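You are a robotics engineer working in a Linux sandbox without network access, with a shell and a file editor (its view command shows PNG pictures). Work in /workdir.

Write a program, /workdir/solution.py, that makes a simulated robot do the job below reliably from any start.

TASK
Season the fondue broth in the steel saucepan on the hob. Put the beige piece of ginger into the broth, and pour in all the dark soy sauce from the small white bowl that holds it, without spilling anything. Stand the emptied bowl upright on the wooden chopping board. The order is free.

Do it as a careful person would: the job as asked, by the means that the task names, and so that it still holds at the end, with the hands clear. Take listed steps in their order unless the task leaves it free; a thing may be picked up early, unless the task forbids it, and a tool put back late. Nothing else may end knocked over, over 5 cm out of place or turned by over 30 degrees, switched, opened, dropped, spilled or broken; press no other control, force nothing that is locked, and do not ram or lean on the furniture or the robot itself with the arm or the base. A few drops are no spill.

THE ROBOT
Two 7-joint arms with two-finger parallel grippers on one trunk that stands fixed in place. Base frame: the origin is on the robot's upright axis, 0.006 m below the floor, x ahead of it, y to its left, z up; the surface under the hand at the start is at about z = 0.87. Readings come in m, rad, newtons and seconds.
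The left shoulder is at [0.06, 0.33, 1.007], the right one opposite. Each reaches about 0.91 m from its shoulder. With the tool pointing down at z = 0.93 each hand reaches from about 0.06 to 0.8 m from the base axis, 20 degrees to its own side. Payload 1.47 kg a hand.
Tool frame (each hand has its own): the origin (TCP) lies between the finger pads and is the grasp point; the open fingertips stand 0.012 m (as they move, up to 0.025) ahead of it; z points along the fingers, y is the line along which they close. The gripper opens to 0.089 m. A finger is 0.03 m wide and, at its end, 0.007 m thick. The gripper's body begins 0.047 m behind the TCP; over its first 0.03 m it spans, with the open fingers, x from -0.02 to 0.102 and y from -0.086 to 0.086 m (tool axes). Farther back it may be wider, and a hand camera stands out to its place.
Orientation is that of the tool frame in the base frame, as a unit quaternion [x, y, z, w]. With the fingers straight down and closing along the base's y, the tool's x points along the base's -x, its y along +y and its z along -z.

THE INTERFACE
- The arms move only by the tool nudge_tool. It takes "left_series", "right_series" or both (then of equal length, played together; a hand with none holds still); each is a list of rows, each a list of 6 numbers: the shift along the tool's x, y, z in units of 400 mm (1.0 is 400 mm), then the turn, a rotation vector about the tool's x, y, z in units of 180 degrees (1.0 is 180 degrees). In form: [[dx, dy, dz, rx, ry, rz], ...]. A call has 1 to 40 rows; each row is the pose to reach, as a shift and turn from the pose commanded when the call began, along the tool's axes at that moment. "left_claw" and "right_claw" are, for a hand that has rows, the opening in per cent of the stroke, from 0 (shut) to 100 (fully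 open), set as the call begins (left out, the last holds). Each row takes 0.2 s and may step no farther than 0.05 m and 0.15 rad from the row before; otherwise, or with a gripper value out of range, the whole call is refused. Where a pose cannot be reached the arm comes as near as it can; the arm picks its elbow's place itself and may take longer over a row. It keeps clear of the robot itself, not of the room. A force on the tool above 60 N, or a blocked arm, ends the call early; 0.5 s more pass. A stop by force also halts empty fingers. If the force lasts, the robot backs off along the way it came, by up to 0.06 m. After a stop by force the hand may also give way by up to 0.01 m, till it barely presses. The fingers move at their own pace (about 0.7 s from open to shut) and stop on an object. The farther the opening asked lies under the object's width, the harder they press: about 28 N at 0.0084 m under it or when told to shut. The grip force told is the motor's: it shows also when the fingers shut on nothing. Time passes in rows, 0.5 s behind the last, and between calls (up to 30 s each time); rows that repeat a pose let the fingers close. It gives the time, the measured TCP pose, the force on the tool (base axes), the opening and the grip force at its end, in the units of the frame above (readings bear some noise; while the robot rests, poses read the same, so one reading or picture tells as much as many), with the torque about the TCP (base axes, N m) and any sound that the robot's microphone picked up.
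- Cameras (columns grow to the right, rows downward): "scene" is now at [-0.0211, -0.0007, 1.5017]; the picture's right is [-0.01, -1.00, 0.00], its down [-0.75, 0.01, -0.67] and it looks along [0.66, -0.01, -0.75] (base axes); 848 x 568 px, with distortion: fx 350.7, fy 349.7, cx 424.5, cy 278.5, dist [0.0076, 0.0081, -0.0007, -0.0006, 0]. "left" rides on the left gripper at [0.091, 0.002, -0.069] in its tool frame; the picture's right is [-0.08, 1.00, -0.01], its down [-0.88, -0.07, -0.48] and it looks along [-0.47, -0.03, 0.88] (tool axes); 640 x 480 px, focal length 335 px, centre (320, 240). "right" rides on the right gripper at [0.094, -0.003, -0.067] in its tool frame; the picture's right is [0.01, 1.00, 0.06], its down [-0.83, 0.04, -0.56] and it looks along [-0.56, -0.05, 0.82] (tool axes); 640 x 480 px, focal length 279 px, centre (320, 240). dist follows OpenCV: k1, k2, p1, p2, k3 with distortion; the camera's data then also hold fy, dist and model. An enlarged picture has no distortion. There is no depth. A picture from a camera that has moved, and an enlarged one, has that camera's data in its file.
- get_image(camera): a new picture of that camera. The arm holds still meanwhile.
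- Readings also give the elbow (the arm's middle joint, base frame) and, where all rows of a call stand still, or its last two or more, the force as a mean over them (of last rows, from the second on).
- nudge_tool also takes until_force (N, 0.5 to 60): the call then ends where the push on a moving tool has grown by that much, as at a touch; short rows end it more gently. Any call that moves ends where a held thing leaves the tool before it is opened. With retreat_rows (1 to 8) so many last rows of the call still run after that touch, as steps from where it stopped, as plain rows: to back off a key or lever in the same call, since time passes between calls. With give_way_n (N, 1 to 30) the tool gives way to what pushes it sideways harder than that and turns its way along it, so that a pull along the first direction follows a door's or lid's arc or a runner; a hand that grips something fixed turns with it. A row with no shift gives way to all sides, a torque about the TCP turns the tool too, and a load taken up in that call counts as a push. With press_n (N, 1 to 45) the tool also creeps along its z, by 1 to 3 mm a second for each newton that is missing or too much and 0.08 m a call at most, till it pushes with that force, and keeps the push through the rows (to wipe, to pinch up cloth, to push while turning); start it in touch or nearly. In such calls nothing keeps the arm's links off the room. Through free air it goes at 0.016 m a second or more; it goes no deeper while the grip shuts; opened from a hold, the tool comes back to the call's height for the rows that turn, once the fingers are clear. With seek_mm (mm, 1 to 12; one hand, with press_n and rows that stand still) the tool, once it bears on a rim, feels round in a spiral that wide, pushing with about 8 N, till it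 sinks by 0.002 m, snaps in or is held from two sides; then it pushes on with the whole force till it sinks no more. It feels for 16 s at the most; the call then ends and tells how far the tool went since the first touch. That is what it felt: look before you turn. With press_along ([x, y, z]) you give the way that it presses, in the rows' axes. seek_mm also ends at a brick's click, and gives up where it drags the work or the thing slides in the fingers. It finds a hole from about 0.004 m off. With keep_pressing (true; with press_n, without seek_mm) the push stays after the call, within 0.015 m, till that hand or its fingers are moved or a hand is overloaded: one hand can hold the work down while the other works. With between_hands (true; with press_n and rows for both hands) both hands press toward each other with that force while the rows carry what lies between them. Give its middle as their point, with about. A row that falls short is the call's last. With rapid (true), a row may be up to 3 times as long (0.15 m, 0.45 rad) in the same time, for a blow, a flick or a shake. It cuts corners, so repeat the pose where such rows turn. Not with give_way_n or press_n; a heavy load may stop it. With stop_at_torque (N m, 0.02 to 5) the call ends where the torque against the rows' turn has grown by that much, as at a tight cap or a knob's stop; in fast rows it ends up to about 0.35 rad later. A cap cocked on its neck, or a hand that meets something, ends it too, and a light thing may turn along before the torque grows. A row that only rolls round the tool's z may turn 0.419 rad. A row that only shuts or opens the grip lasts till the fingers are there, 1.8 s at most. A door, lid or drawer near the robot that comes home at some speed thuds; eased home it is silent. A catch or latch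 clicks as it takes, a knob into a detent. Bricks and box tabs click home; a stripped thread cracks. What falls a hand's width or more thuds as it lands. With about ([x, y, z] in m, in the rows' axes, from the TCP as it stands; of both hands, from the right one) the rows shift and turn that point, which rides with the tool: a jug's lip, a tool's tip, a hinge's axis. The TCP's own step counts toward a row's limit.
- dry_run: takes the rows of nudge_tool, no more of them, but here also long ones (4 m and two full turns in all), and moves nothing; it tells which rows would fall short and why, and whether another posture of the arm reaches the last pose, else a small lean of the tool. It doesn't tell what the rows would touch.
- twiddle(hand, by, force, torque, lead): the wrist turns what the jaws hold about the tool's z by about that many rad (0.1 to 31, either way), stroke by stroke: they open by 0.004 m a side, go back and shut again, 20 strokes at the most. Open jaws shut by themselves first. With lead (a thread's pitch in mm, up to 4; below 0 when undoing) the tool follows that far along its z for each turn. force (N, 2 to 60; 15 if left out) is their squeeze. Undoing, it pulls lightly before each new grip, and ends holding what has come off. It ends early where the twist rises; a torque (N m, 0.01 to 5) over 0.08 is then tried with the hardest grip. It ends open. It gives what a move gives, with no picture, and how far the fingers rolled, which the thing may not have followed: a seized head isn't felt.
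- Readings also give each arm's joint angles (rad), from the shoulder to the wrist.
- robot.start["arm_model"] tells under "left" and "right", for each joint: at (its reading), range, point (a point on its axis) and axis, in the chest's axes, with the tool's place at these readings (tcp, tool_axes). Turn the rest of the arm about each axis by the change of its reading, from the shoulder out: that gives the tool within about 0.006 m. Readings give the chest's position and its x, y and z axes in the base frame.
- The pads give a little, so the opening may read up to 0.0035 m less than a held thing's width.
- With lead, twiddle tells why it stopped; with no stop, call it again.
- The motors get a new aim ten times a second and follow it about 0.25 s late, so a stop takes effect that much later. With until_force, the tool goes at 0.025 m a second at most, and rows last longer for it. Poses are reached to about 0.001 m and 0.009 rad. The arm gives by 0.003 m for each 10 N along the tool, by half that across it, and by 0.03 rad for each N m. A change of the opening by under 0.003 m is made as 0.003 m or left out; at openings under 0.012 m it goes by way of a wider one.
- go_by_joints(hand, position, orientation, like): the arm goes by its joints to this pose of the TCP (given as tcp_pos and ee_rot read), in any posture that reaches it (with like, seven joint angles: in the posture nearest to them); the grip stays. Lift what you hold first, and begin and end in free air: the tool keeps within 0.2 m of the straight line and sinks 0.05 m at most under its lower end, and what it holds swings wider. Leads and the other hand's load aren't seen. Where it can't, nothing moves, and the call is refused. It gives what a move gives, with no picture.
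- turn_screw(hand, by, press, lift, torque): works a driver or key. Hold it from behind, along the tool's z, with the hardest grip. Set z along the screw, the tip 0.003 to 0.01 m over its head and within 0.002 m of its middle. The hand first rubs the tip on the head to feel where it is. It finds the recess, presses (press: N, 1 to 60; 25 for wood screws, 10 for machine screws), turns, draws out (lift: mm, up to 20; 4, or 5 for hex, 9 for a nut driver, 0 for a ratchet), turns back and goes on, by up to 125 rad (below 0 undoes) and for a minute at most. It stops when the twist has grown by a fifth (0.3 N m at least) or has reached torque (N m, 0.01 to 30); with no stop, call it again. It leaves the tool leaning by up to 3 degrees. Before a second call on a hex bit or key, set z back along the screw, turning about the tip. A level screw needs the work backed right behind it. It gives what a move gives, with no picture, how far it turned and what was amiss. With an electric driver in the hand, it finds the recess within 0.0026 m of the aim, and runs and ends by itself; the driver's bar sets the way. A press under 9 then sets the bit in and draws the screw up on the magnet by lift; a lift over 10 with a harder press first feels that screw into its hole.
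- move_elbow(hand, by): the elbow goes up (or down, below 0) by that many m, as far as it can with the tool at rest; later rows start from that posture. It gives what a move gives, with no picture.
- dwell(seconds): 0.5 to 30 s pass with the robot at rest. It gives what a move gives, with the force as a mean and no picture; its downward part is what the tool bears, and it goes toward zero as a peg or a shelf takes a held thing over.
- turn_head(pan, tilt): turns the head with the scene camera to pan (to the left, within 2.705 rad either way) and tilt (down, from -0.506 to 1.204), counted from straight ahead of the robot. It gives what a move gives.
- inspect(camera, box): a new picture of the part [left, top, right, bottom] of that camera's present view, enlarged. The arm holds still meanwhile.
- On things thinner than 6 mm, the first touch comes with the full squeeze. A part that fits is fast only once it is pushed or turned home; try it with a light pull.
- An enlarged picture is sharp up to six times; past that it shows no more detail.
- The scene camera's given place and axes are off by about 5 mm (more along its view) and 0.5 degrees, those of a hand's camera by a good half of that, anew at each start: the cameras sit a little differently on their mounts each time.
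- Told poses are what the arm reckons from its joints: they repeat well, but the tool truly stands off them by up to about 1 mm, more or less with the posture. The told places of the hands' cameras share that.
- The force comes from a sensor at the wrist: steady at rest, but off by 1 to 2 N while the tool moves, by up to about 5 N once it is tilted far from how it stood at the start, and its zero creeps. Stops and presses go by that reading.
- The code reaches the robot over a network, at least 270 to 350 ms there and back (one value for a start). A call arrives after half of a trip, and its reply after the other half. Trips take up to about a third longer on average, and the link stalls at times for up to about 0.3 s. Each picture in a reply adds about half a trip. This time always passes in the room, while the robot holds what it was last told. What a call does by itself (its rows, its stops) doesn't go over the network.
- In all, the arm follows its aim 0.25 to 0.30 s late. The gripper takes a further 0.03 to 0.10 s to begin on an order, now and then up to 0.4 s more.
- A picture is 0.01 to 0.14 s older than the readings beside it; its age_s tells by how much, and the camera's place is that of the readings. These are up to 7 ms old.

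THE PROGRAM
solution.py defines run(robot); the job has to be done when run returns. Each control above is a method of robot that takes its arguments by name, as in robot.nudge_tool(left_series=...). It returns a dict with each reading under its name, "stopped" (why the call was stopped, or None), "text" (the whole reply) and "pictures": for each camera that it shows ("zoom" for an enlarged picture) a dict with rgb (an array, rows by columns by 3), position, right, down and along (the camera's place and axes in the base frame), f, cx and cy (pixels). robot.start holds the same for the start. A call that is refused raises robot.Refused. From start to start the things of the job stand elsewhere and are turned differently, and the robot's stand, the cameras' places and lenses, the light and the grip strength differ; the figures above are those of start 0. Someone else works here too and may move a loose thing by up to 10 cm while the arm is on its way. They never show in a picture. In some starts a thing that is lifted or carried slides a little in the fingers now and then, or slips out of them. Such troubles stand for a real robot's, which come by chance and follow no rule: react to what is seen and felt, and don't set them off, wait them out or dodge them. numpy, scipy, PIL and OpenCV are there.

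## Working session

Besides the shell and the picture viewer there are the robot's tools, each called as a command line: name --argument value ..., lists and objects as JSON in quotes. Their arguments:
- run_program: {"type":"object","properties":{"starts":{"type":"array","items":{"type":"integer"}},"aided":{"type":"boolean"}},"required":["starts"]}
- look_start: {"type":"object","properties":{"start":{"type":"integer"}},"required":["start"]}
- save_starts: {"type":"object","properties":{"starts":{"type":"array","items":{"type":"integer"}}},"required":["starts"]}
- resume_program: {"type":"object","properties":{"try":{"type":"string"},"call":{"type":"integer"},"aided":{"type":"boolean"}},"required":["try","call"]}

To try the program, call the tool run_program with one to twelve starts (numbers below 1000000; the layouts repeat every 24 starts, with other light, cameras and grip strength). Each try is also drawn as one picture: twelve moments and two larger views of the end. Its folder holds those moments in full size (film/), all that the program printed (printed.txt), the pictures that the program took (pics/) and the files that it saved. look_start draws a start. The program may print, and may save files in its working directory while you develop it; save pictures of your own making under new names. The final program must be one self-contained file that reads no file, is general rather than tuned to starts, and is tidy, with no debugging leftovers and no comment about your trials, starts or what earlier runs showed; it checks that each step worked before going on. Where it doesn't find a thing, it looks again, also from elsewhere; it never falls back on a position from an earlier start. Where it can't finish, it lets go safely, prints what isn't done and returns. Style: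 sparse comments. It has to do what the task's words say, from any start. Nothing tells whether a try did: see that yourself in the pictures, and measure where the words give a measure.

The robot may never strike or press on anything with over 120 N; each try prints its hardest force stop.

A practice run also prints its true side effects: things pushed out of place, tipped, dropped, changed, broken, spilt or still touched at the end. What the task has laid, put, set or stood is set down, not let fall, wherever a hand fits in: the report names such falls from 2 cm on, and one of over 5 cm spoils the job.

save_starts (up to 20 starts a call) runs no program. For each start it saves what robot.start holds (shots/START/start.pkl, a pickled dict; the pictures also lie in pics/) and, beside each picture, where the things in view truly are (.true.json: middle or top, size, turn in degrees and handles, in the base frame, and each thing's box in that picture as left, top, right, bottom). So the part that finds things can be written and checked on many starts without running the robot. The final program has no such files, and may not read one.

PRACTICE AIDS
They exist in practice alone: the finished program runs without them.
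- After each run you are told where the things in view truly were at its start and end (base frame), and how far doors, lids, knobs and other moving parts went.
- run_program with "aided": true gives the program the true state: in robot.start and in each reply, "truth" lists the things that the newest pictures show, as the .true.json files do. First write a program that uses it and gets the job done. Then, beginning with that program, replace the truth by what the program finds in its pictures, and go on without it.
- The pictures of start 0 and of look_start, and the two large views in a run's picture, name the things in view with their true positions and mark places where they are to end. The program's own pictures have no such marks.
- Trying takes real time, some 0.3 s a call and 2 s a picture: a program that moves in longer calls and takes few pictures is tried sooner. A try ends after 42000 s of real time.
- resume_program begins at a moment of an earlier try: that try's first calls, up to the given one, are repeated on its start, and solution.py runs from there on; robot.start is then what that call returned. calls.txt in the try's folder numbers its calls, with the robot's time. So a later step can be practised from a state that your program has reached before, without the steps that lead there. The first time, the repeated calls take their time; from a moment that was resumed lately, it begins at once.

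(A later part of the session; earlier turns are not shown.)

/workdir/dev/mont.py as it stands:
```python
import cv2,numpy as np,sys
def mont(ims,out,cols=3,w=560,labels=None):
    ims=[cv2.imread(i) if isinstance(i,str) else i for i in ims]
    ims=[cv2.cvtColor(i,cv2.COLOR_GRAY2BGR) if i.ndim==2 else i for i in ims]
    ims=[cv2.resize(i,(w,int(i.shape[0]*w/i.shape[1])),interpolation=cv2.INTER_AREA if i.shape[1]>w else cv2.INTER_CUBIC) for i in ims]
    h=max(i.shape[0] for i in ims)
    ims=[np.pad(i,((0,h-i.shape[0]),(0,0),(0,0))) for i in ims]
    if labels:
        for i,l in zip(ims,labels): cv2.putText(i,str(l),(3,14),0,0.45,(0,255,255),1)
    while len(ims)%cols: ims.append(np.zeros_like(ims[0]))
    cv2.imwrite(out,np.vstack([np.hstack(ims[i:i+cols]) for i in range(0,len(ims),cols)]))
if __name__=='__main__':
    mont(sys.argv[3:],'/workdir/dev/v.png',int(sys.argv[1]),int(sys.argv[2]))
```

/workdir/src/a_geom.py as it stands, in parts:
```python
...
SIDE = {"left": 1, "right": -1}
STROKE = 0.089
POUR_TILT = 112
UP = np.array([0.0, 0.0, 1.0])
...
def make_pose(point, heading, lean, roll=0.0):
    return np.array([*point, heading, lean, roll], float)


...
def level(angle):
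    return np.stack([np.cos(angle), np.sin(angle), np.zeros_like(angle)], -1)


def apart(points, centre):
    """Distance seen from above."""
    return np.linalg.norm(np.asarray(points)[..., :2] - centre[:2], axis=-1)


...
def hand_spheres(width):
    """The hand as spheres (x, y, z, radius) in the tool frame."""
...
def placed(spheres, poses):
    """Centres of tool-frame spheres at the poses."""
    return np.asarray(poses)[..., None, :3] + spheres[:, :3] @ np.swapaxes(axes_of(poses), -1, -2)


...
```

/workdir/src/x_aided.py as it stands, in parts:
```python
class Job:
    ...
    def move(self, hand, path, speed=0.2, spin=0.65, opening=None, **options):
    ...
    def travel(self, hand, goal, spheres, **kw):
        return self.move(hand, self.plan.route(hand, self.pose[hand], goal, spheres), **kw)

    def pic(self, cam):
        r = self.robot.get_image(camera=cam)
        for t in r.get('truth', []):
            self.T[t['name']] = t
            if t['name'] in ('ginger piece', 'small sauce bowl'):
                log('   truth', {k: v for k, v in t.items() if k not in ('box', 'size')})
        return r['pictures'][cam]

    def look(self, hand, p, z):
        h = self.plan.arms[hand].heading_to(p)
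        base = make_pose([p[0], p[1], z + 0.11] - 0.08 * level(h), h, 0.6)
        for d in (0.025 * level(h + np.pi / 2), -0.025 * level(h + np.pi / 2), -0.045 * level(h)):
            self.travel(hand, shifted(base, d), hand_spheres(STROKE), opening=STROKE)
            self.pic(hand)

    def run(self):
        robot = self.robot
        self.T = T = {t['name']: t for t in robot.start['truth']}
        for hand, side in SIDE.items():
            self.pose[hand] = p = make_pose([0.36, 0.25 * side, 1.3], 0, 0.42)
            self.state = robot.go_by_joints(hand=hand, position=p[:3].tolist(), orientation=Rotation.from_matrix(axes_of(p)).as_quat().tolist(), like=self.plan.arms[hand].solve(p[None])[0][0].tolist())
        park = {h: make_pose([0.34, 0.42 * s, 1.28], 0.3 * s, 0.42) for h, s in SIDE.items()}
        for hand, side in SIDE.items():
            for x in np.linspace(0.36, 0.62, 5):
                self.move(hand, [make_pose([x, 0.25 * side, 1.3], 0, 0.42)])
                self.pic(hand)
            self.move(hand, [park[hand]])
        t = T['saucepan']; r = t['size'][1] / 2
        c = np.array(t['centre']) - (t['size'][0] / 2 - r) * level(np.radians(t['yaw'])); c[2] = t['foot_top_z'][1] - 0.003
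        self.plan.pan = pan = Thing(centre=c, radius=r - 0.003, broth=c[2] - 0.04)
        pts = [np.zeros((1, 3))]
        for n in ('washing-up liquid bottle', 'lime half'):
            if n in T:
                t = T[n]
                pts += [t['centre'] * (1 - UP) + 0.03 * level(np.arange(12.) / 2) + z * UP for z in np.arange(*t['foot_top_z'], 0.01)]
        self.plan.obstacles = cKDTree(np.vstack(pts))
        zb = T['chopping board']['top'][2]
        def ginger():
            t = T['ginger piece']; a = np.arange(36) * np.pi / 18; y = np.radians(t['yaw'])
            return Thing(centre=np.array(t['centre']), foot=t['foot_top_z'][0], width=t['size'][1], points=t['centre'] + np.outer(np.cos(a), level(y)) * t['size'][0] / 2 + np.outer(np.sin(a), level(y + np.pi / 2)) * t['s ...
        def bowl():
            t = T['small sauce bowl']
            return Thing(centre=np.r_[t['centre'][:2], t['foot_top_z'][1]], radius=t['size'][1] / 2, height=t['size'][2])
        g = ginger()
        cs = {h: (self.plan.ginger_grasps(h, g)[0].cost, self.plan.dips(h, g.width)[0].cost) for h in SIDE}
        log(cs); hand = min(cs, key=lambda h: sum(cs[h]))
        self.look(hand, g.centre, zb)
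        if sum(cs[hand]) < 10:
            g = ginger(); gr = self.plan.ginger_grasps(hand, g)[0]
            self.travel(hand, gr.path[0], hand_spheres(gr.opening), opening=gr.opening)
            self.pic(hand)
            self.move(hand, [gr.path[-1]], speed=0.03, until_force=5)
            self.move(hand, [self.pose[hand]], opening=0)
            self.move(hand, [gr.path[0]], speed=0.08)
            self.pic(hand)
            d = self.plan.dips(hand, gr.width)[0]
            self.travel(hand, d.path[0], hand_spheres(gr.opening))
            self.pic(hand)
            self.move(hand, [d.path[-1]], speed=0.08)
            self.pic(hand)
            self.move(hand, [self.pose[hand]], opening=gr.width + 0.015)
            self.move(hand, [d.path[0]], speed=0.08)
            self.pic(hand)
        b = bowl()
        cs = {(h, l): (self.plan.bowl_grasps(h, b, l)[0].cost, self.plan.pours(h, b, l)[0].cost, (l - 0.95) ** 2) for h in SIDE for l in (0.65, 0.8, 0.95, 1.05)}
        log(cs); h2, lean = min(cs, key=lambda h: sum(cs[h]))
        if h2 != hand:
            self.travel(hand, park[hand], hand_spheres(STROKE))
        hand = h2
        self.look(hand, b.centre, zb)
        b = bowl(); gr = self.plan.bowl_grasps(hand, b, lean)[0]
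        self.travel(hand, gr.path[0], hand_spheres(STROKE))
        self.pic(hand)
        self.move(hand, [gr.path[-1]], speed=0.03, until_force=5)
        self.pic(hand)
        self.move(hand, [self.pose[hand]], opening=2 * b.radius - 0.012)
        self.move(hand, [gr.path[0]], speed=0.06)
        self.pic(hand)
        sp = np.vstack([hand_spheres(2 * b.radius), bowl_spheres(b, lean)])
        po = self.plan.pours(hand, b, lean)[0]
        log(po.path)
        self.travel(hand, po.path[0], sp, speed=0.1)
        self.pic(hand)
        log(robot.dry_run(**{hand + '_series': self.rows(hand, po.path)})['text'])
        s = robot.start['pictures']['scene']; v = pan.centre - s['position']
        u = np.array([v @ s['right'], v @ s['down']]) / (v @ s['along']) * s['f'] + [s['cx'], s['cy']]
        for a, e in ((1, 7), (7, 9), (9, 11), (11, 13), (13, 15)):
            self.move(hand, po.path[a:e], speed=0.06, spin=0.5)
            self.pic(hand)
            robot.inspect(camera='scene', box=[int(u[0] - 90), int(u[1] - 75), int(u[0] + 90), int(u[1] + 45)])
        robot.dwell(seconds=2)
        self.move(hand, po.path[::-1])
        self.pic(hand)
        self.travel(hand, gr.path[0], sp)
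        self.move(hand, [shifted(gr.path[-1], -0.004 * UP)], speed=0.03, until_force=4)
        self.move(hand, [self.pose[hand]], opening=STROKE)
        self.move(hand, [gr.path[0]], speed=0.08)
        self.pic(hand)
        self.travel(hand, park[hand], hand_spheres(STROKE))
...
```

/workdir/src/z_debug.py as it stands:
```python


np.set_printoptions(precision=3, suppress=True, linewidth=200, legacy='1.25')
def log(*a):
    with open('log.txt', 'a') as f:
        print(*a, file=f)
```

View /workdir/dev/v.png

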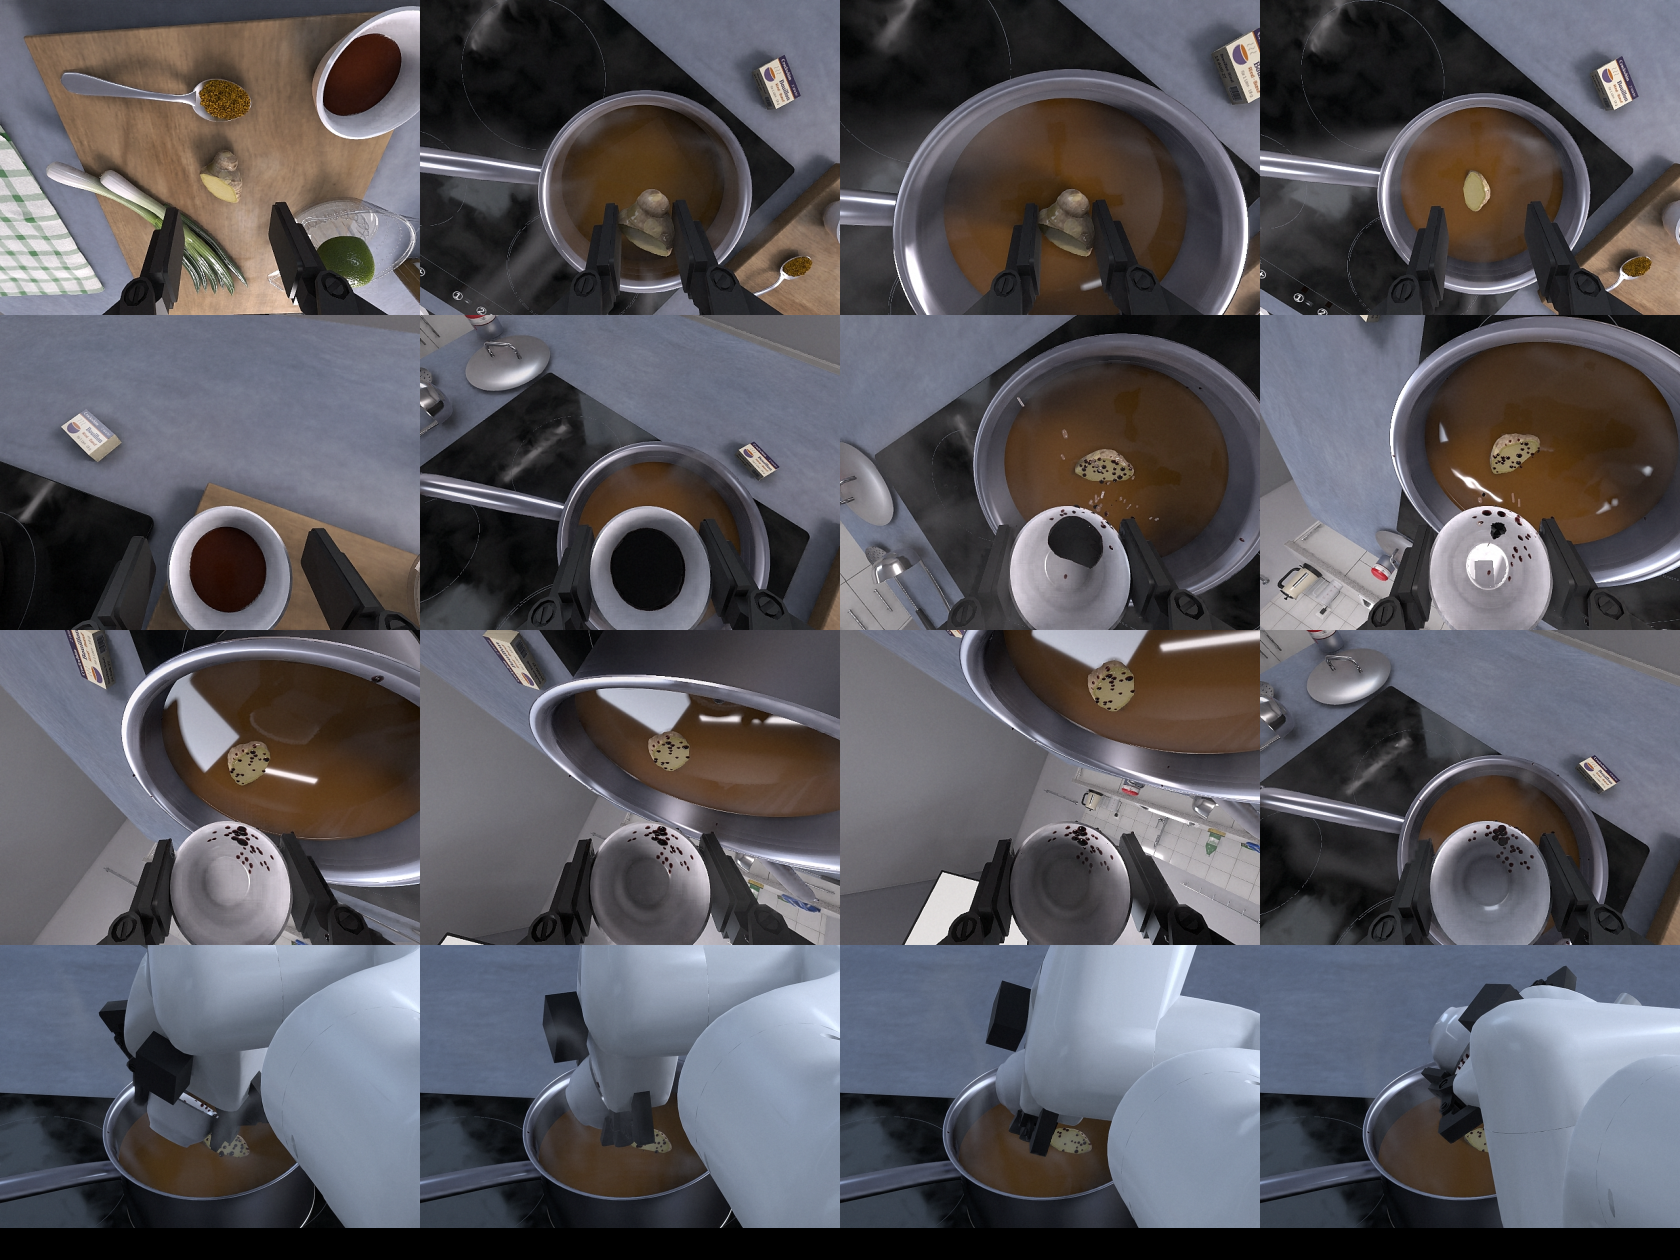

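```bash
cd /workdir; cat > src/b1_view.py <<'E'


# ---------------------------------------------------------------- pictures

class View:
    """A hand camera's picture, with the hand itself masked out."""

    def __init__(self, picture, centres, radii):
        self.rgb = np.ascontiguousarray(picture["rgb"])
        self.eye = np.array(picture["position"], float)
        axes = np.array([picture["right"], picture["down"], picture["along"]], float)
        self.f = picture["f"]
        self.matrix = np.array([[self.f, 0, picture["cx"] - 0.5], [0, self.f, picture["cy"] - 0.5], [0, 0, 1]]) @ axes
        self.free = np.ones(self.rgb.shape[:2], np.uint8)
        for centre, radius in zip(centres, radii):
            sight = centre - self.eye
            rim = centre + 1.35 * radius * level(np.arange(12) * np.pi / 6)[:, :2] @ np.linalg.svd([sight])[2][1:]
            if ((rim - self.eye) @ axes[2]).min() > 0.01:
                cv2.fillConvexPoly(self.free, self.pixels(rim).astype(np.int32), 0)

    def pixels(self, points):
        rays = (points - self.eye) @ self.matrix.T
        return (rays[..., :2] / np.maximum(rays[..., 2:], 1e-4)).astype(np.float32)

    def sample(self, points):
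        """Colours at a 2-D array of points in the room, and whether each is in sight."""
        pixels = self.pixels(points)
        return (cv2.remap(self.rgb, pixels, None, cv2.INTER_LINEAR, borderMode=cv2.BORDER_REPLICATE),
                cv2.remap(self.free, pixels, None, cv2.INTER_NEAREST) > 0)


def pair_cloud(first, second, low, high):
    """Points between two heights, by stereo matching of two views from above."""
    base = second.eye - first.eye
    length = np.linalg.norm(base)
    across = np.cross(base, UP) / np.linalg.norm(np.cross(base, UP))
    axes = np.array([base / length, across, np.cross(base / length, across)])
    least, most = (int(first.f * length / (first.eye[2] - z)) for z in (low, high))
    count = (most - least) // 16 * 16 + 16
    columns, rows = np.meshgrid(np.arange(-380 - least - count, 380), np.arange(-380, 380))
    rays = np.dstack([columns / first.f, rows / first.f, np.ones(rows.shape)]) @ axes
    (left, left_seen), (right, right_seen) = (view.sample(view.eye + rays) for view in (first, second))
    matcher = cv2.StereoSGBM_create(least, count, 5, P1=200, P2=1600, disp12MaxDiff=1, preFilterCap=31,
                                    uniquenessRatio=8, speckleWindowSize=60, speckleRange=1,
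                                    mode=cv2.STEREO_SGBM_MODE_HH)
    disparity = matcher.compute(left, right) / 16
    row, column = np.nonzero(left_seen & (disparity > least) & (disparity < most))
    disparity = disparity[row, column]
    good = right_seen[row, (column - disparity).astype(int)]
    return (first.eye + rays[row, column] * (first.f * length / disparity)[:, None])[good]


def stereo_cloud(pairs, low, high, tolerance):
    """Points on which at least two pairs of views agree."""
    clouds = [pair_cloud(*pair, low, high) for pair in pairs]
    agreed = []
    for i, cloud in enumerate(clouds):
        others = cKDTree(np.vstack(clouds[:i] + clouds[i + 1:]), balanced_tree=False)
        agreed.append(cloud[np.isfinite(others.query(cloud, [3], distance_upper_bound=tolerance)[0][:, 0])])
    return np.vstack(agreed)


class Sheet:
    """A square grid seen from above; rows run along x, columns along y."""

    def __init__(self, centre, reach, cell):
        self.cell, self.size = cell, int(2 * reach / cell) + 1
        self.corner = np.array(centre[:2]) - reach
        self.xy = self.corner + cell * np.moveaxis(np.indices((self.size, self.size)), 0, -1)

    def at(self, z):
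        return np.dstack([self.xy, np.broadcast_to(z, self.xy.shape[:2])])

    def heights(self, cloud, share=0.5):
        """For each cell, the height under which that share of its points lie; nan without points."""
        cells = np.round((cloud[:, :2] - self.corner) / self.cell).astype(int)
        inside = ((cells >= 0) & (cells < self.size)).all(1)
        keys, z = cells[inside] @ [self.size, 1], cloud[inside, 2]
        order = np.lexsort([z, keys])
        keys, first, count = np.unique(keys[order], return_index=True, return_counts=True)
        heights = np.full(self.size ** 2, np.nan)
        heights[keys] = np.where(count > 1, z[order][first + (share * (count - 1)).astype(int)], np.nan)
        return heights.reshape(self.size, self.size)
E
cat > dev/lib.py <<'E'
import sys,json,glob,pickle,time,re,os
import numpy as np,cv2
from mont import mont
for f in sorted(glob.glob('/workdir/src/[a-d]*.py')): exec(compile(open(f).read(),f,'exec'))
np.set_printoptions(precision=3,suppress=True,linewidth=200,legacy='1.25')
def log(*a): pass
def loadpic(f):
    p=json.load(open(f[:-4]+'.json'));p['rgb']=cv2.imread(f)[...,::-1].copy();return p
def cam(p): return np.array(p['position']),np.array([p['right'],p['down'],p['along']]).T
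def oldview(f,width=0.089):
    s=int(re.search(r'start(\d+)',f).group(1));h=f[:-4].split('_')[-1]
    st=pickle.load(open(f'/workdir/shots/{s}/start.pkl','rb'))
    c0,C0=cam(st['pictures'][h]);p=loadpic(f);c,C=cam(p)
    R0=Rotation.from_quat(st[h+'_ee_rot']).as_matrix();sp=hand_spheres(width)
    cen=(st[h+'_tcp_pos']+sp[:,:3]@R0.T-c0)@C0@C.T+c
    return View(p,cen,sp[:,3])
def hcol(h,lo,hi):
    im=cv2.applyColorMap(np.clip(np.nan_to_num((h-lo)/(hi-lo))*255,0,255).astype('u1'),cv2.COLORMAP_TURBO);im[np.isnan(h)]=0
    return im[::-1,::-1].copy()
def truth(s):
    T={}
    for k in (s%24,s%24+24):
        for f in glob.glob(f'/workdir/shots/{k}/pics/*.true.json'):
            for t in json.load(open(f))['things']: T[t['name']]=t
    t=T['saucepan'];r=t['size'][1]/2
    c=np.array(t['centre'])-(t['size'][0]/2-r)*level(np.radians(t['yaw']));c[2]=t['foot_top_z'][1]
    T['pan']=np.r_[c,r]
    t=T['small sauce bowl'];T['bowl']=np.r_[t['centre'][:2],t['foot_top_z'][1],np.mean(t['size'][:2])/2]
    T['ginger']=np.array(T['ginger piece']['centre']);T['board']=np.array(T['chopping board']['top'])
    return T
E
cat > dev/t2.py <<'E'
from lib import *
ims=[]
for s in (16,0):
    fs=sorted(glob.glob(f'../runs/005_start{s}/pics/*t.png'))[2:]
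    V=[oldview(f) for f in fs[:13]];T=truth(s);zb=T['board'][2]
    t=time.time()
    c=stereo_cloud([(V[i],V[i+1]) for i in (0,1,2,3,5,6,7,8)],0.75,1.17,0.005);print(time.time()-t,len(c))
    S=Sheet([0.6,0],0.7,0.005);ims.append(hcol(S.heights(c,0.9),zb-0.05,zb+0.2))
    c=stereo_cloud([(V[i],V[j]) for i,j in ((10,11),(11,12),(12,10))],zb-0.04,zb+0.09,0.0015);print(time.time()-t,len(c))
    S=Sheet(T['ginger'],0.17,0.0015);h=S.heights(c);ims.append(hcol(h,zb-0.01,zb+0.04));print(np.nanmedian(h[abs(h-zb)<0.008])-zb)
    ims.append((V[10].rgb*(0.5+0.5*V[10].free[...,None])+[60,0,0]*(1-V[10].free[...,None])).astype('u1')[...,::-1].copy())
mont(ims,'v.png',3,560)
E
cd dev; python3 t2.py
```

```text
4.744957447052002 1230951
6.000188589096069 334924
0.001963525993669668
4.25607705116272 1131416
5.516271591186523 313090
-0.0066144243690502424
```

View /workdir/dev/v.png

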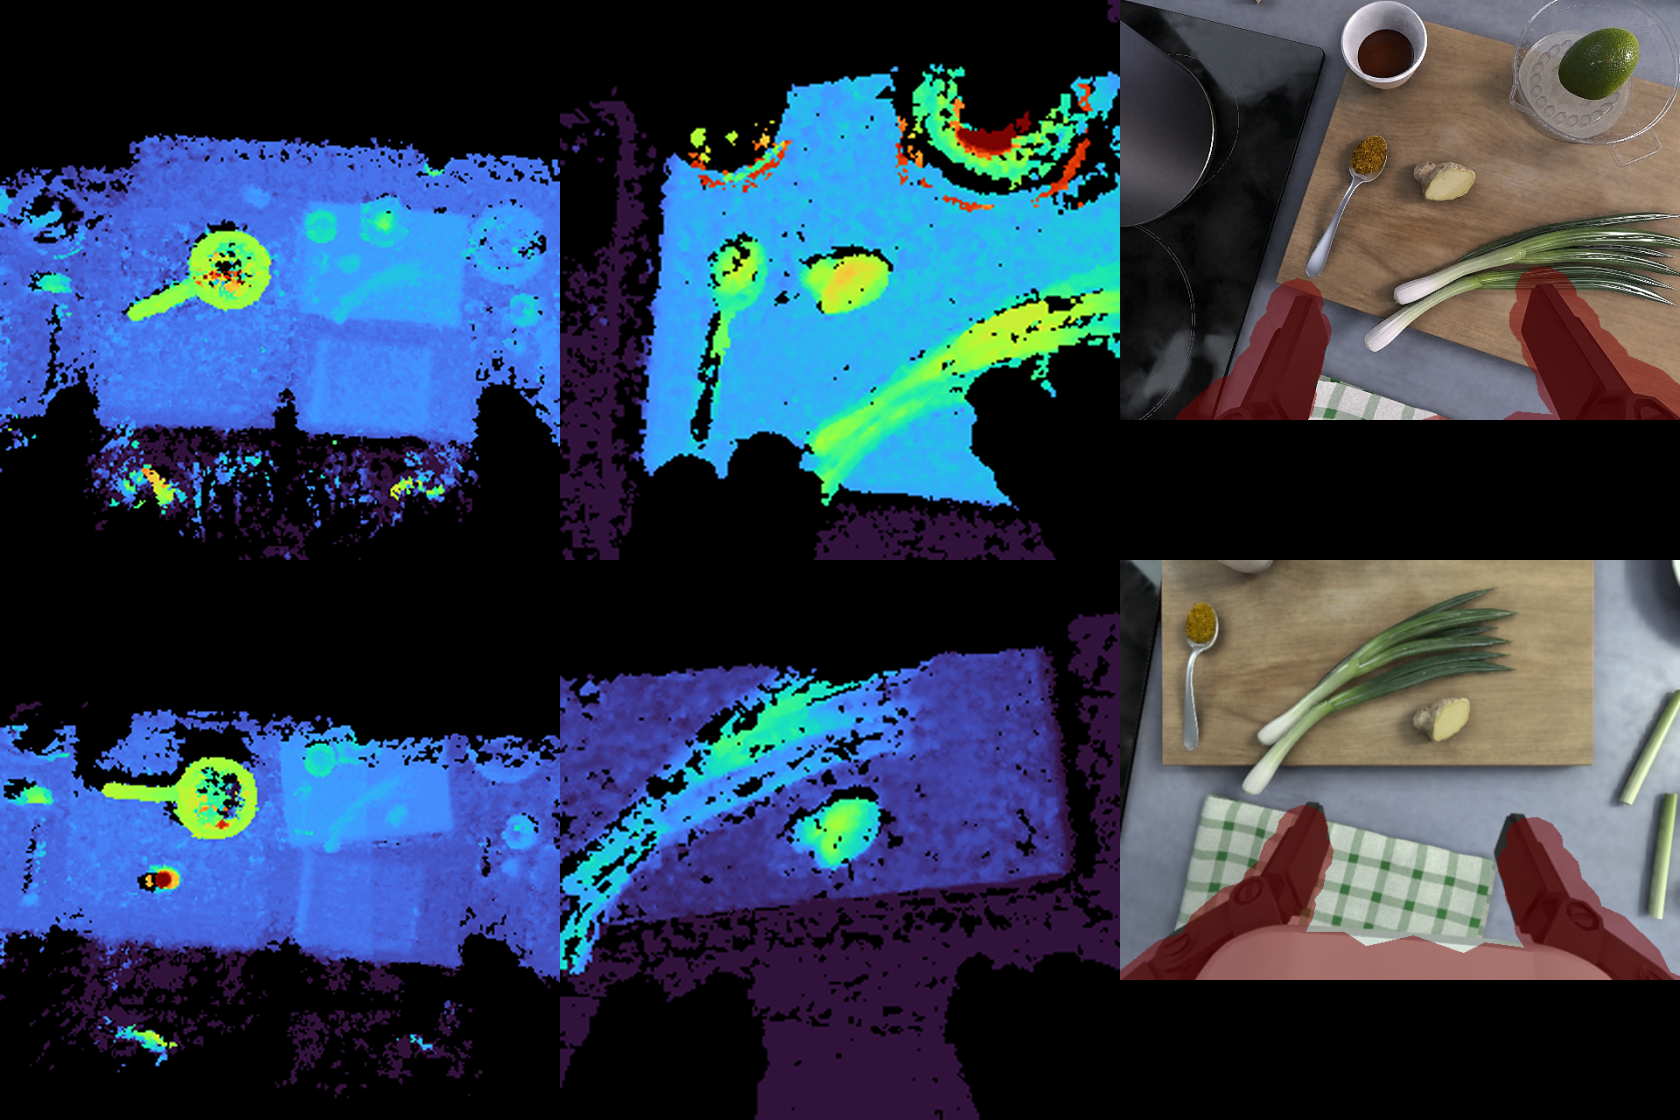

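```bash
cd /workdir; python3 - <<'E'
s=open('src/x_aided.py').read()
s=s.replace("def pic(self, cam):\n        r = self.robot.get_image(camera=cam)","def pic(self, cam, tag=''):\n        r = self.robot.get_image(camera=cam)\n        note(tag, cam, self.state)")
s=s.replace("        return r['pictures'][cam]","        sp = hand_spheres(self.state[cam + '_grip_width'])\n        note('truth', cam, {k: self.T[k] for k in ('ginger piece', 'small sauce bowl', 'saucepan')})\n        return View(r['pictures'][cam], placed(sp, self.pose[cam]), sp[:, 3] + 0.002)")
s=s.replace("def look(self, hand, p, z):","def look(self, hand, p, z, tag):")
s=s.replace("[p[0], p[1], z + 0.11] - 0.08 * level(h), h, 0.6)","[p[0], p[1], z + 0.12] - 0.045 * level(h), h, self.pitch[hand])")
s=s.replace("opening=STROKE)\n            self.pic(hand)","opening=STROKE)\n            self.pic(hand, tag)")
a=s.index("        for hand, side in SIDE.items():\n            self.pose[hand] = p")
s=s[:a]+"        self.pitch = {h: float(np.arccos(-robot.start['pictures'][h]['along'][2])) for h in SIDE}\n        V = []\n"+s[a:]
s=s.replace("""            for x in np.linspace(0.36, 0.62, 5):
                self.move(hand, [make_pose([x, 0.25 * side, 1.3], 0, 0.42)])
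                self.pic(hand)""","""            for i, x in enumerate(np.linspace(0.38, 0.62, 5)):
                self.move(hand, [make_pose([x, (0.25 - 0.04 * (i % 2)) * side, 1.3], 0, self.pitch[hand])])
                V.append(self.pic(hand, 'survey'))""")
a=s.index("        pts = [np.zeros((1, 3))]");b=s.index("        def ginger():")
s=s[:a]+"""        zb = T['chopping board']['top'][2]
        cl = stereo_cloud([(V[i], V[i + 1]) for i in (0, 1, 2, 3, 5, 6, 7, 8)], 0.75, 1.17, 0.005)
        S = Sheet([0.6, 0], 0.7, 0.005); P = S.at(S.heights(cl, 0.8)).reshape(-1, 3)
        P = P[(P[:, 2] > zb + 0.008) & (P[:, 0] > 0.25) & (apart(P, pan.centre) > pan.radius + 0.025) & (apart(P, T['ginger piece']['centre']) > 0.04) & (apart(P, T['small sauce bowl']['centre']) > 0.05)]
        self.plan.obstacles = cKDTree(np.vstack([(P - d * UP)[P[:, 2] - d > zb] for d in np.arange(0, 0.3, 0.015)]))
"""+s[b:]
a=s.index("        g = ginger()\n");b=s.index("        b = bowl()\n");c=s.index("        self.travel(hand, park[hand], hand_spheres(STROKE))\n\n")
G,B=s[a:b],s[b:c]
B=B.replace("        if h2 != hand:\n            self.travel(hand, park[hand], hand_spheres(STROKE))\n","").replace("b.centre, zb)","b.centre, zb, 'bowl')")
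i=B.index("        s = robot.start['pictures']");j=B.index("        robot.dwell")
B=B[:i]+"        self.move(hand, po.path[:5], spin=0.5)\n        self.move(hand, po.path[5:12], spin=0.25)\n        self.move(hand, po.path[12:], spin=0.4)\n"+B[j:]
for t in ('prebowl','atbowl','heldbowl','overpan','emptied','setdown'): B=B.replace("self.pic(hand)",f"self.pic(hand, '{t}')",1)
G=G.replace("log(cs); hand = min(cs, key=lambda h: sum(cs[h]))","log(cs); h2 = min(cs, key=lambda h: 5 * cs[h][0] + cs[h][1])\n        if h2 != hand:\n            self.travel(hand, park[hand], hand_spheres(STROKE))\n        hand = h2").replace("g.centre, zb)","g.centre, zb, 'ginger')")
G=G.replace("speed=0.08)\n            self.pic(hand)\n            self.move(hand, [self.pose[hand]], opening=gr.width","speed=0.08)\n            self.move(hand, [self.pose[hand]], opening=gr.width")
for t in ('preginger','heldginger','overpan','dropped'): G=G.replace("self.pic(hand)",f"self.pic(hand, '{t}')",1)
s=s[:a]+B+G+s[c:]
s=s.replace("broth=c[2] - 0.04","broth=c[2] - 0.034")
open('src/x_aided.py','w').write(s)
E
sed -i 's/POUR_TILT = 112/POUR_TILT = 102/' src/a_geom.py
cat >> src/z_debug.py <<'E'
def note(tag, hand, state):
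    import json
    with open('notes.jsonl', 'a') as f:
        print(json.dumps([tag, hand, {k: v for k, v in state.items() if k not in ('text', 'pictures', 'truth', 'arm_model')}]), file=f)
E
cat src/a_geom.py src/b1_view.py src/c_plan.py src/x_aided.py src/z_debug.py > solution.py; python3 -m py_compile solution.py
```

```text
(no output)
```

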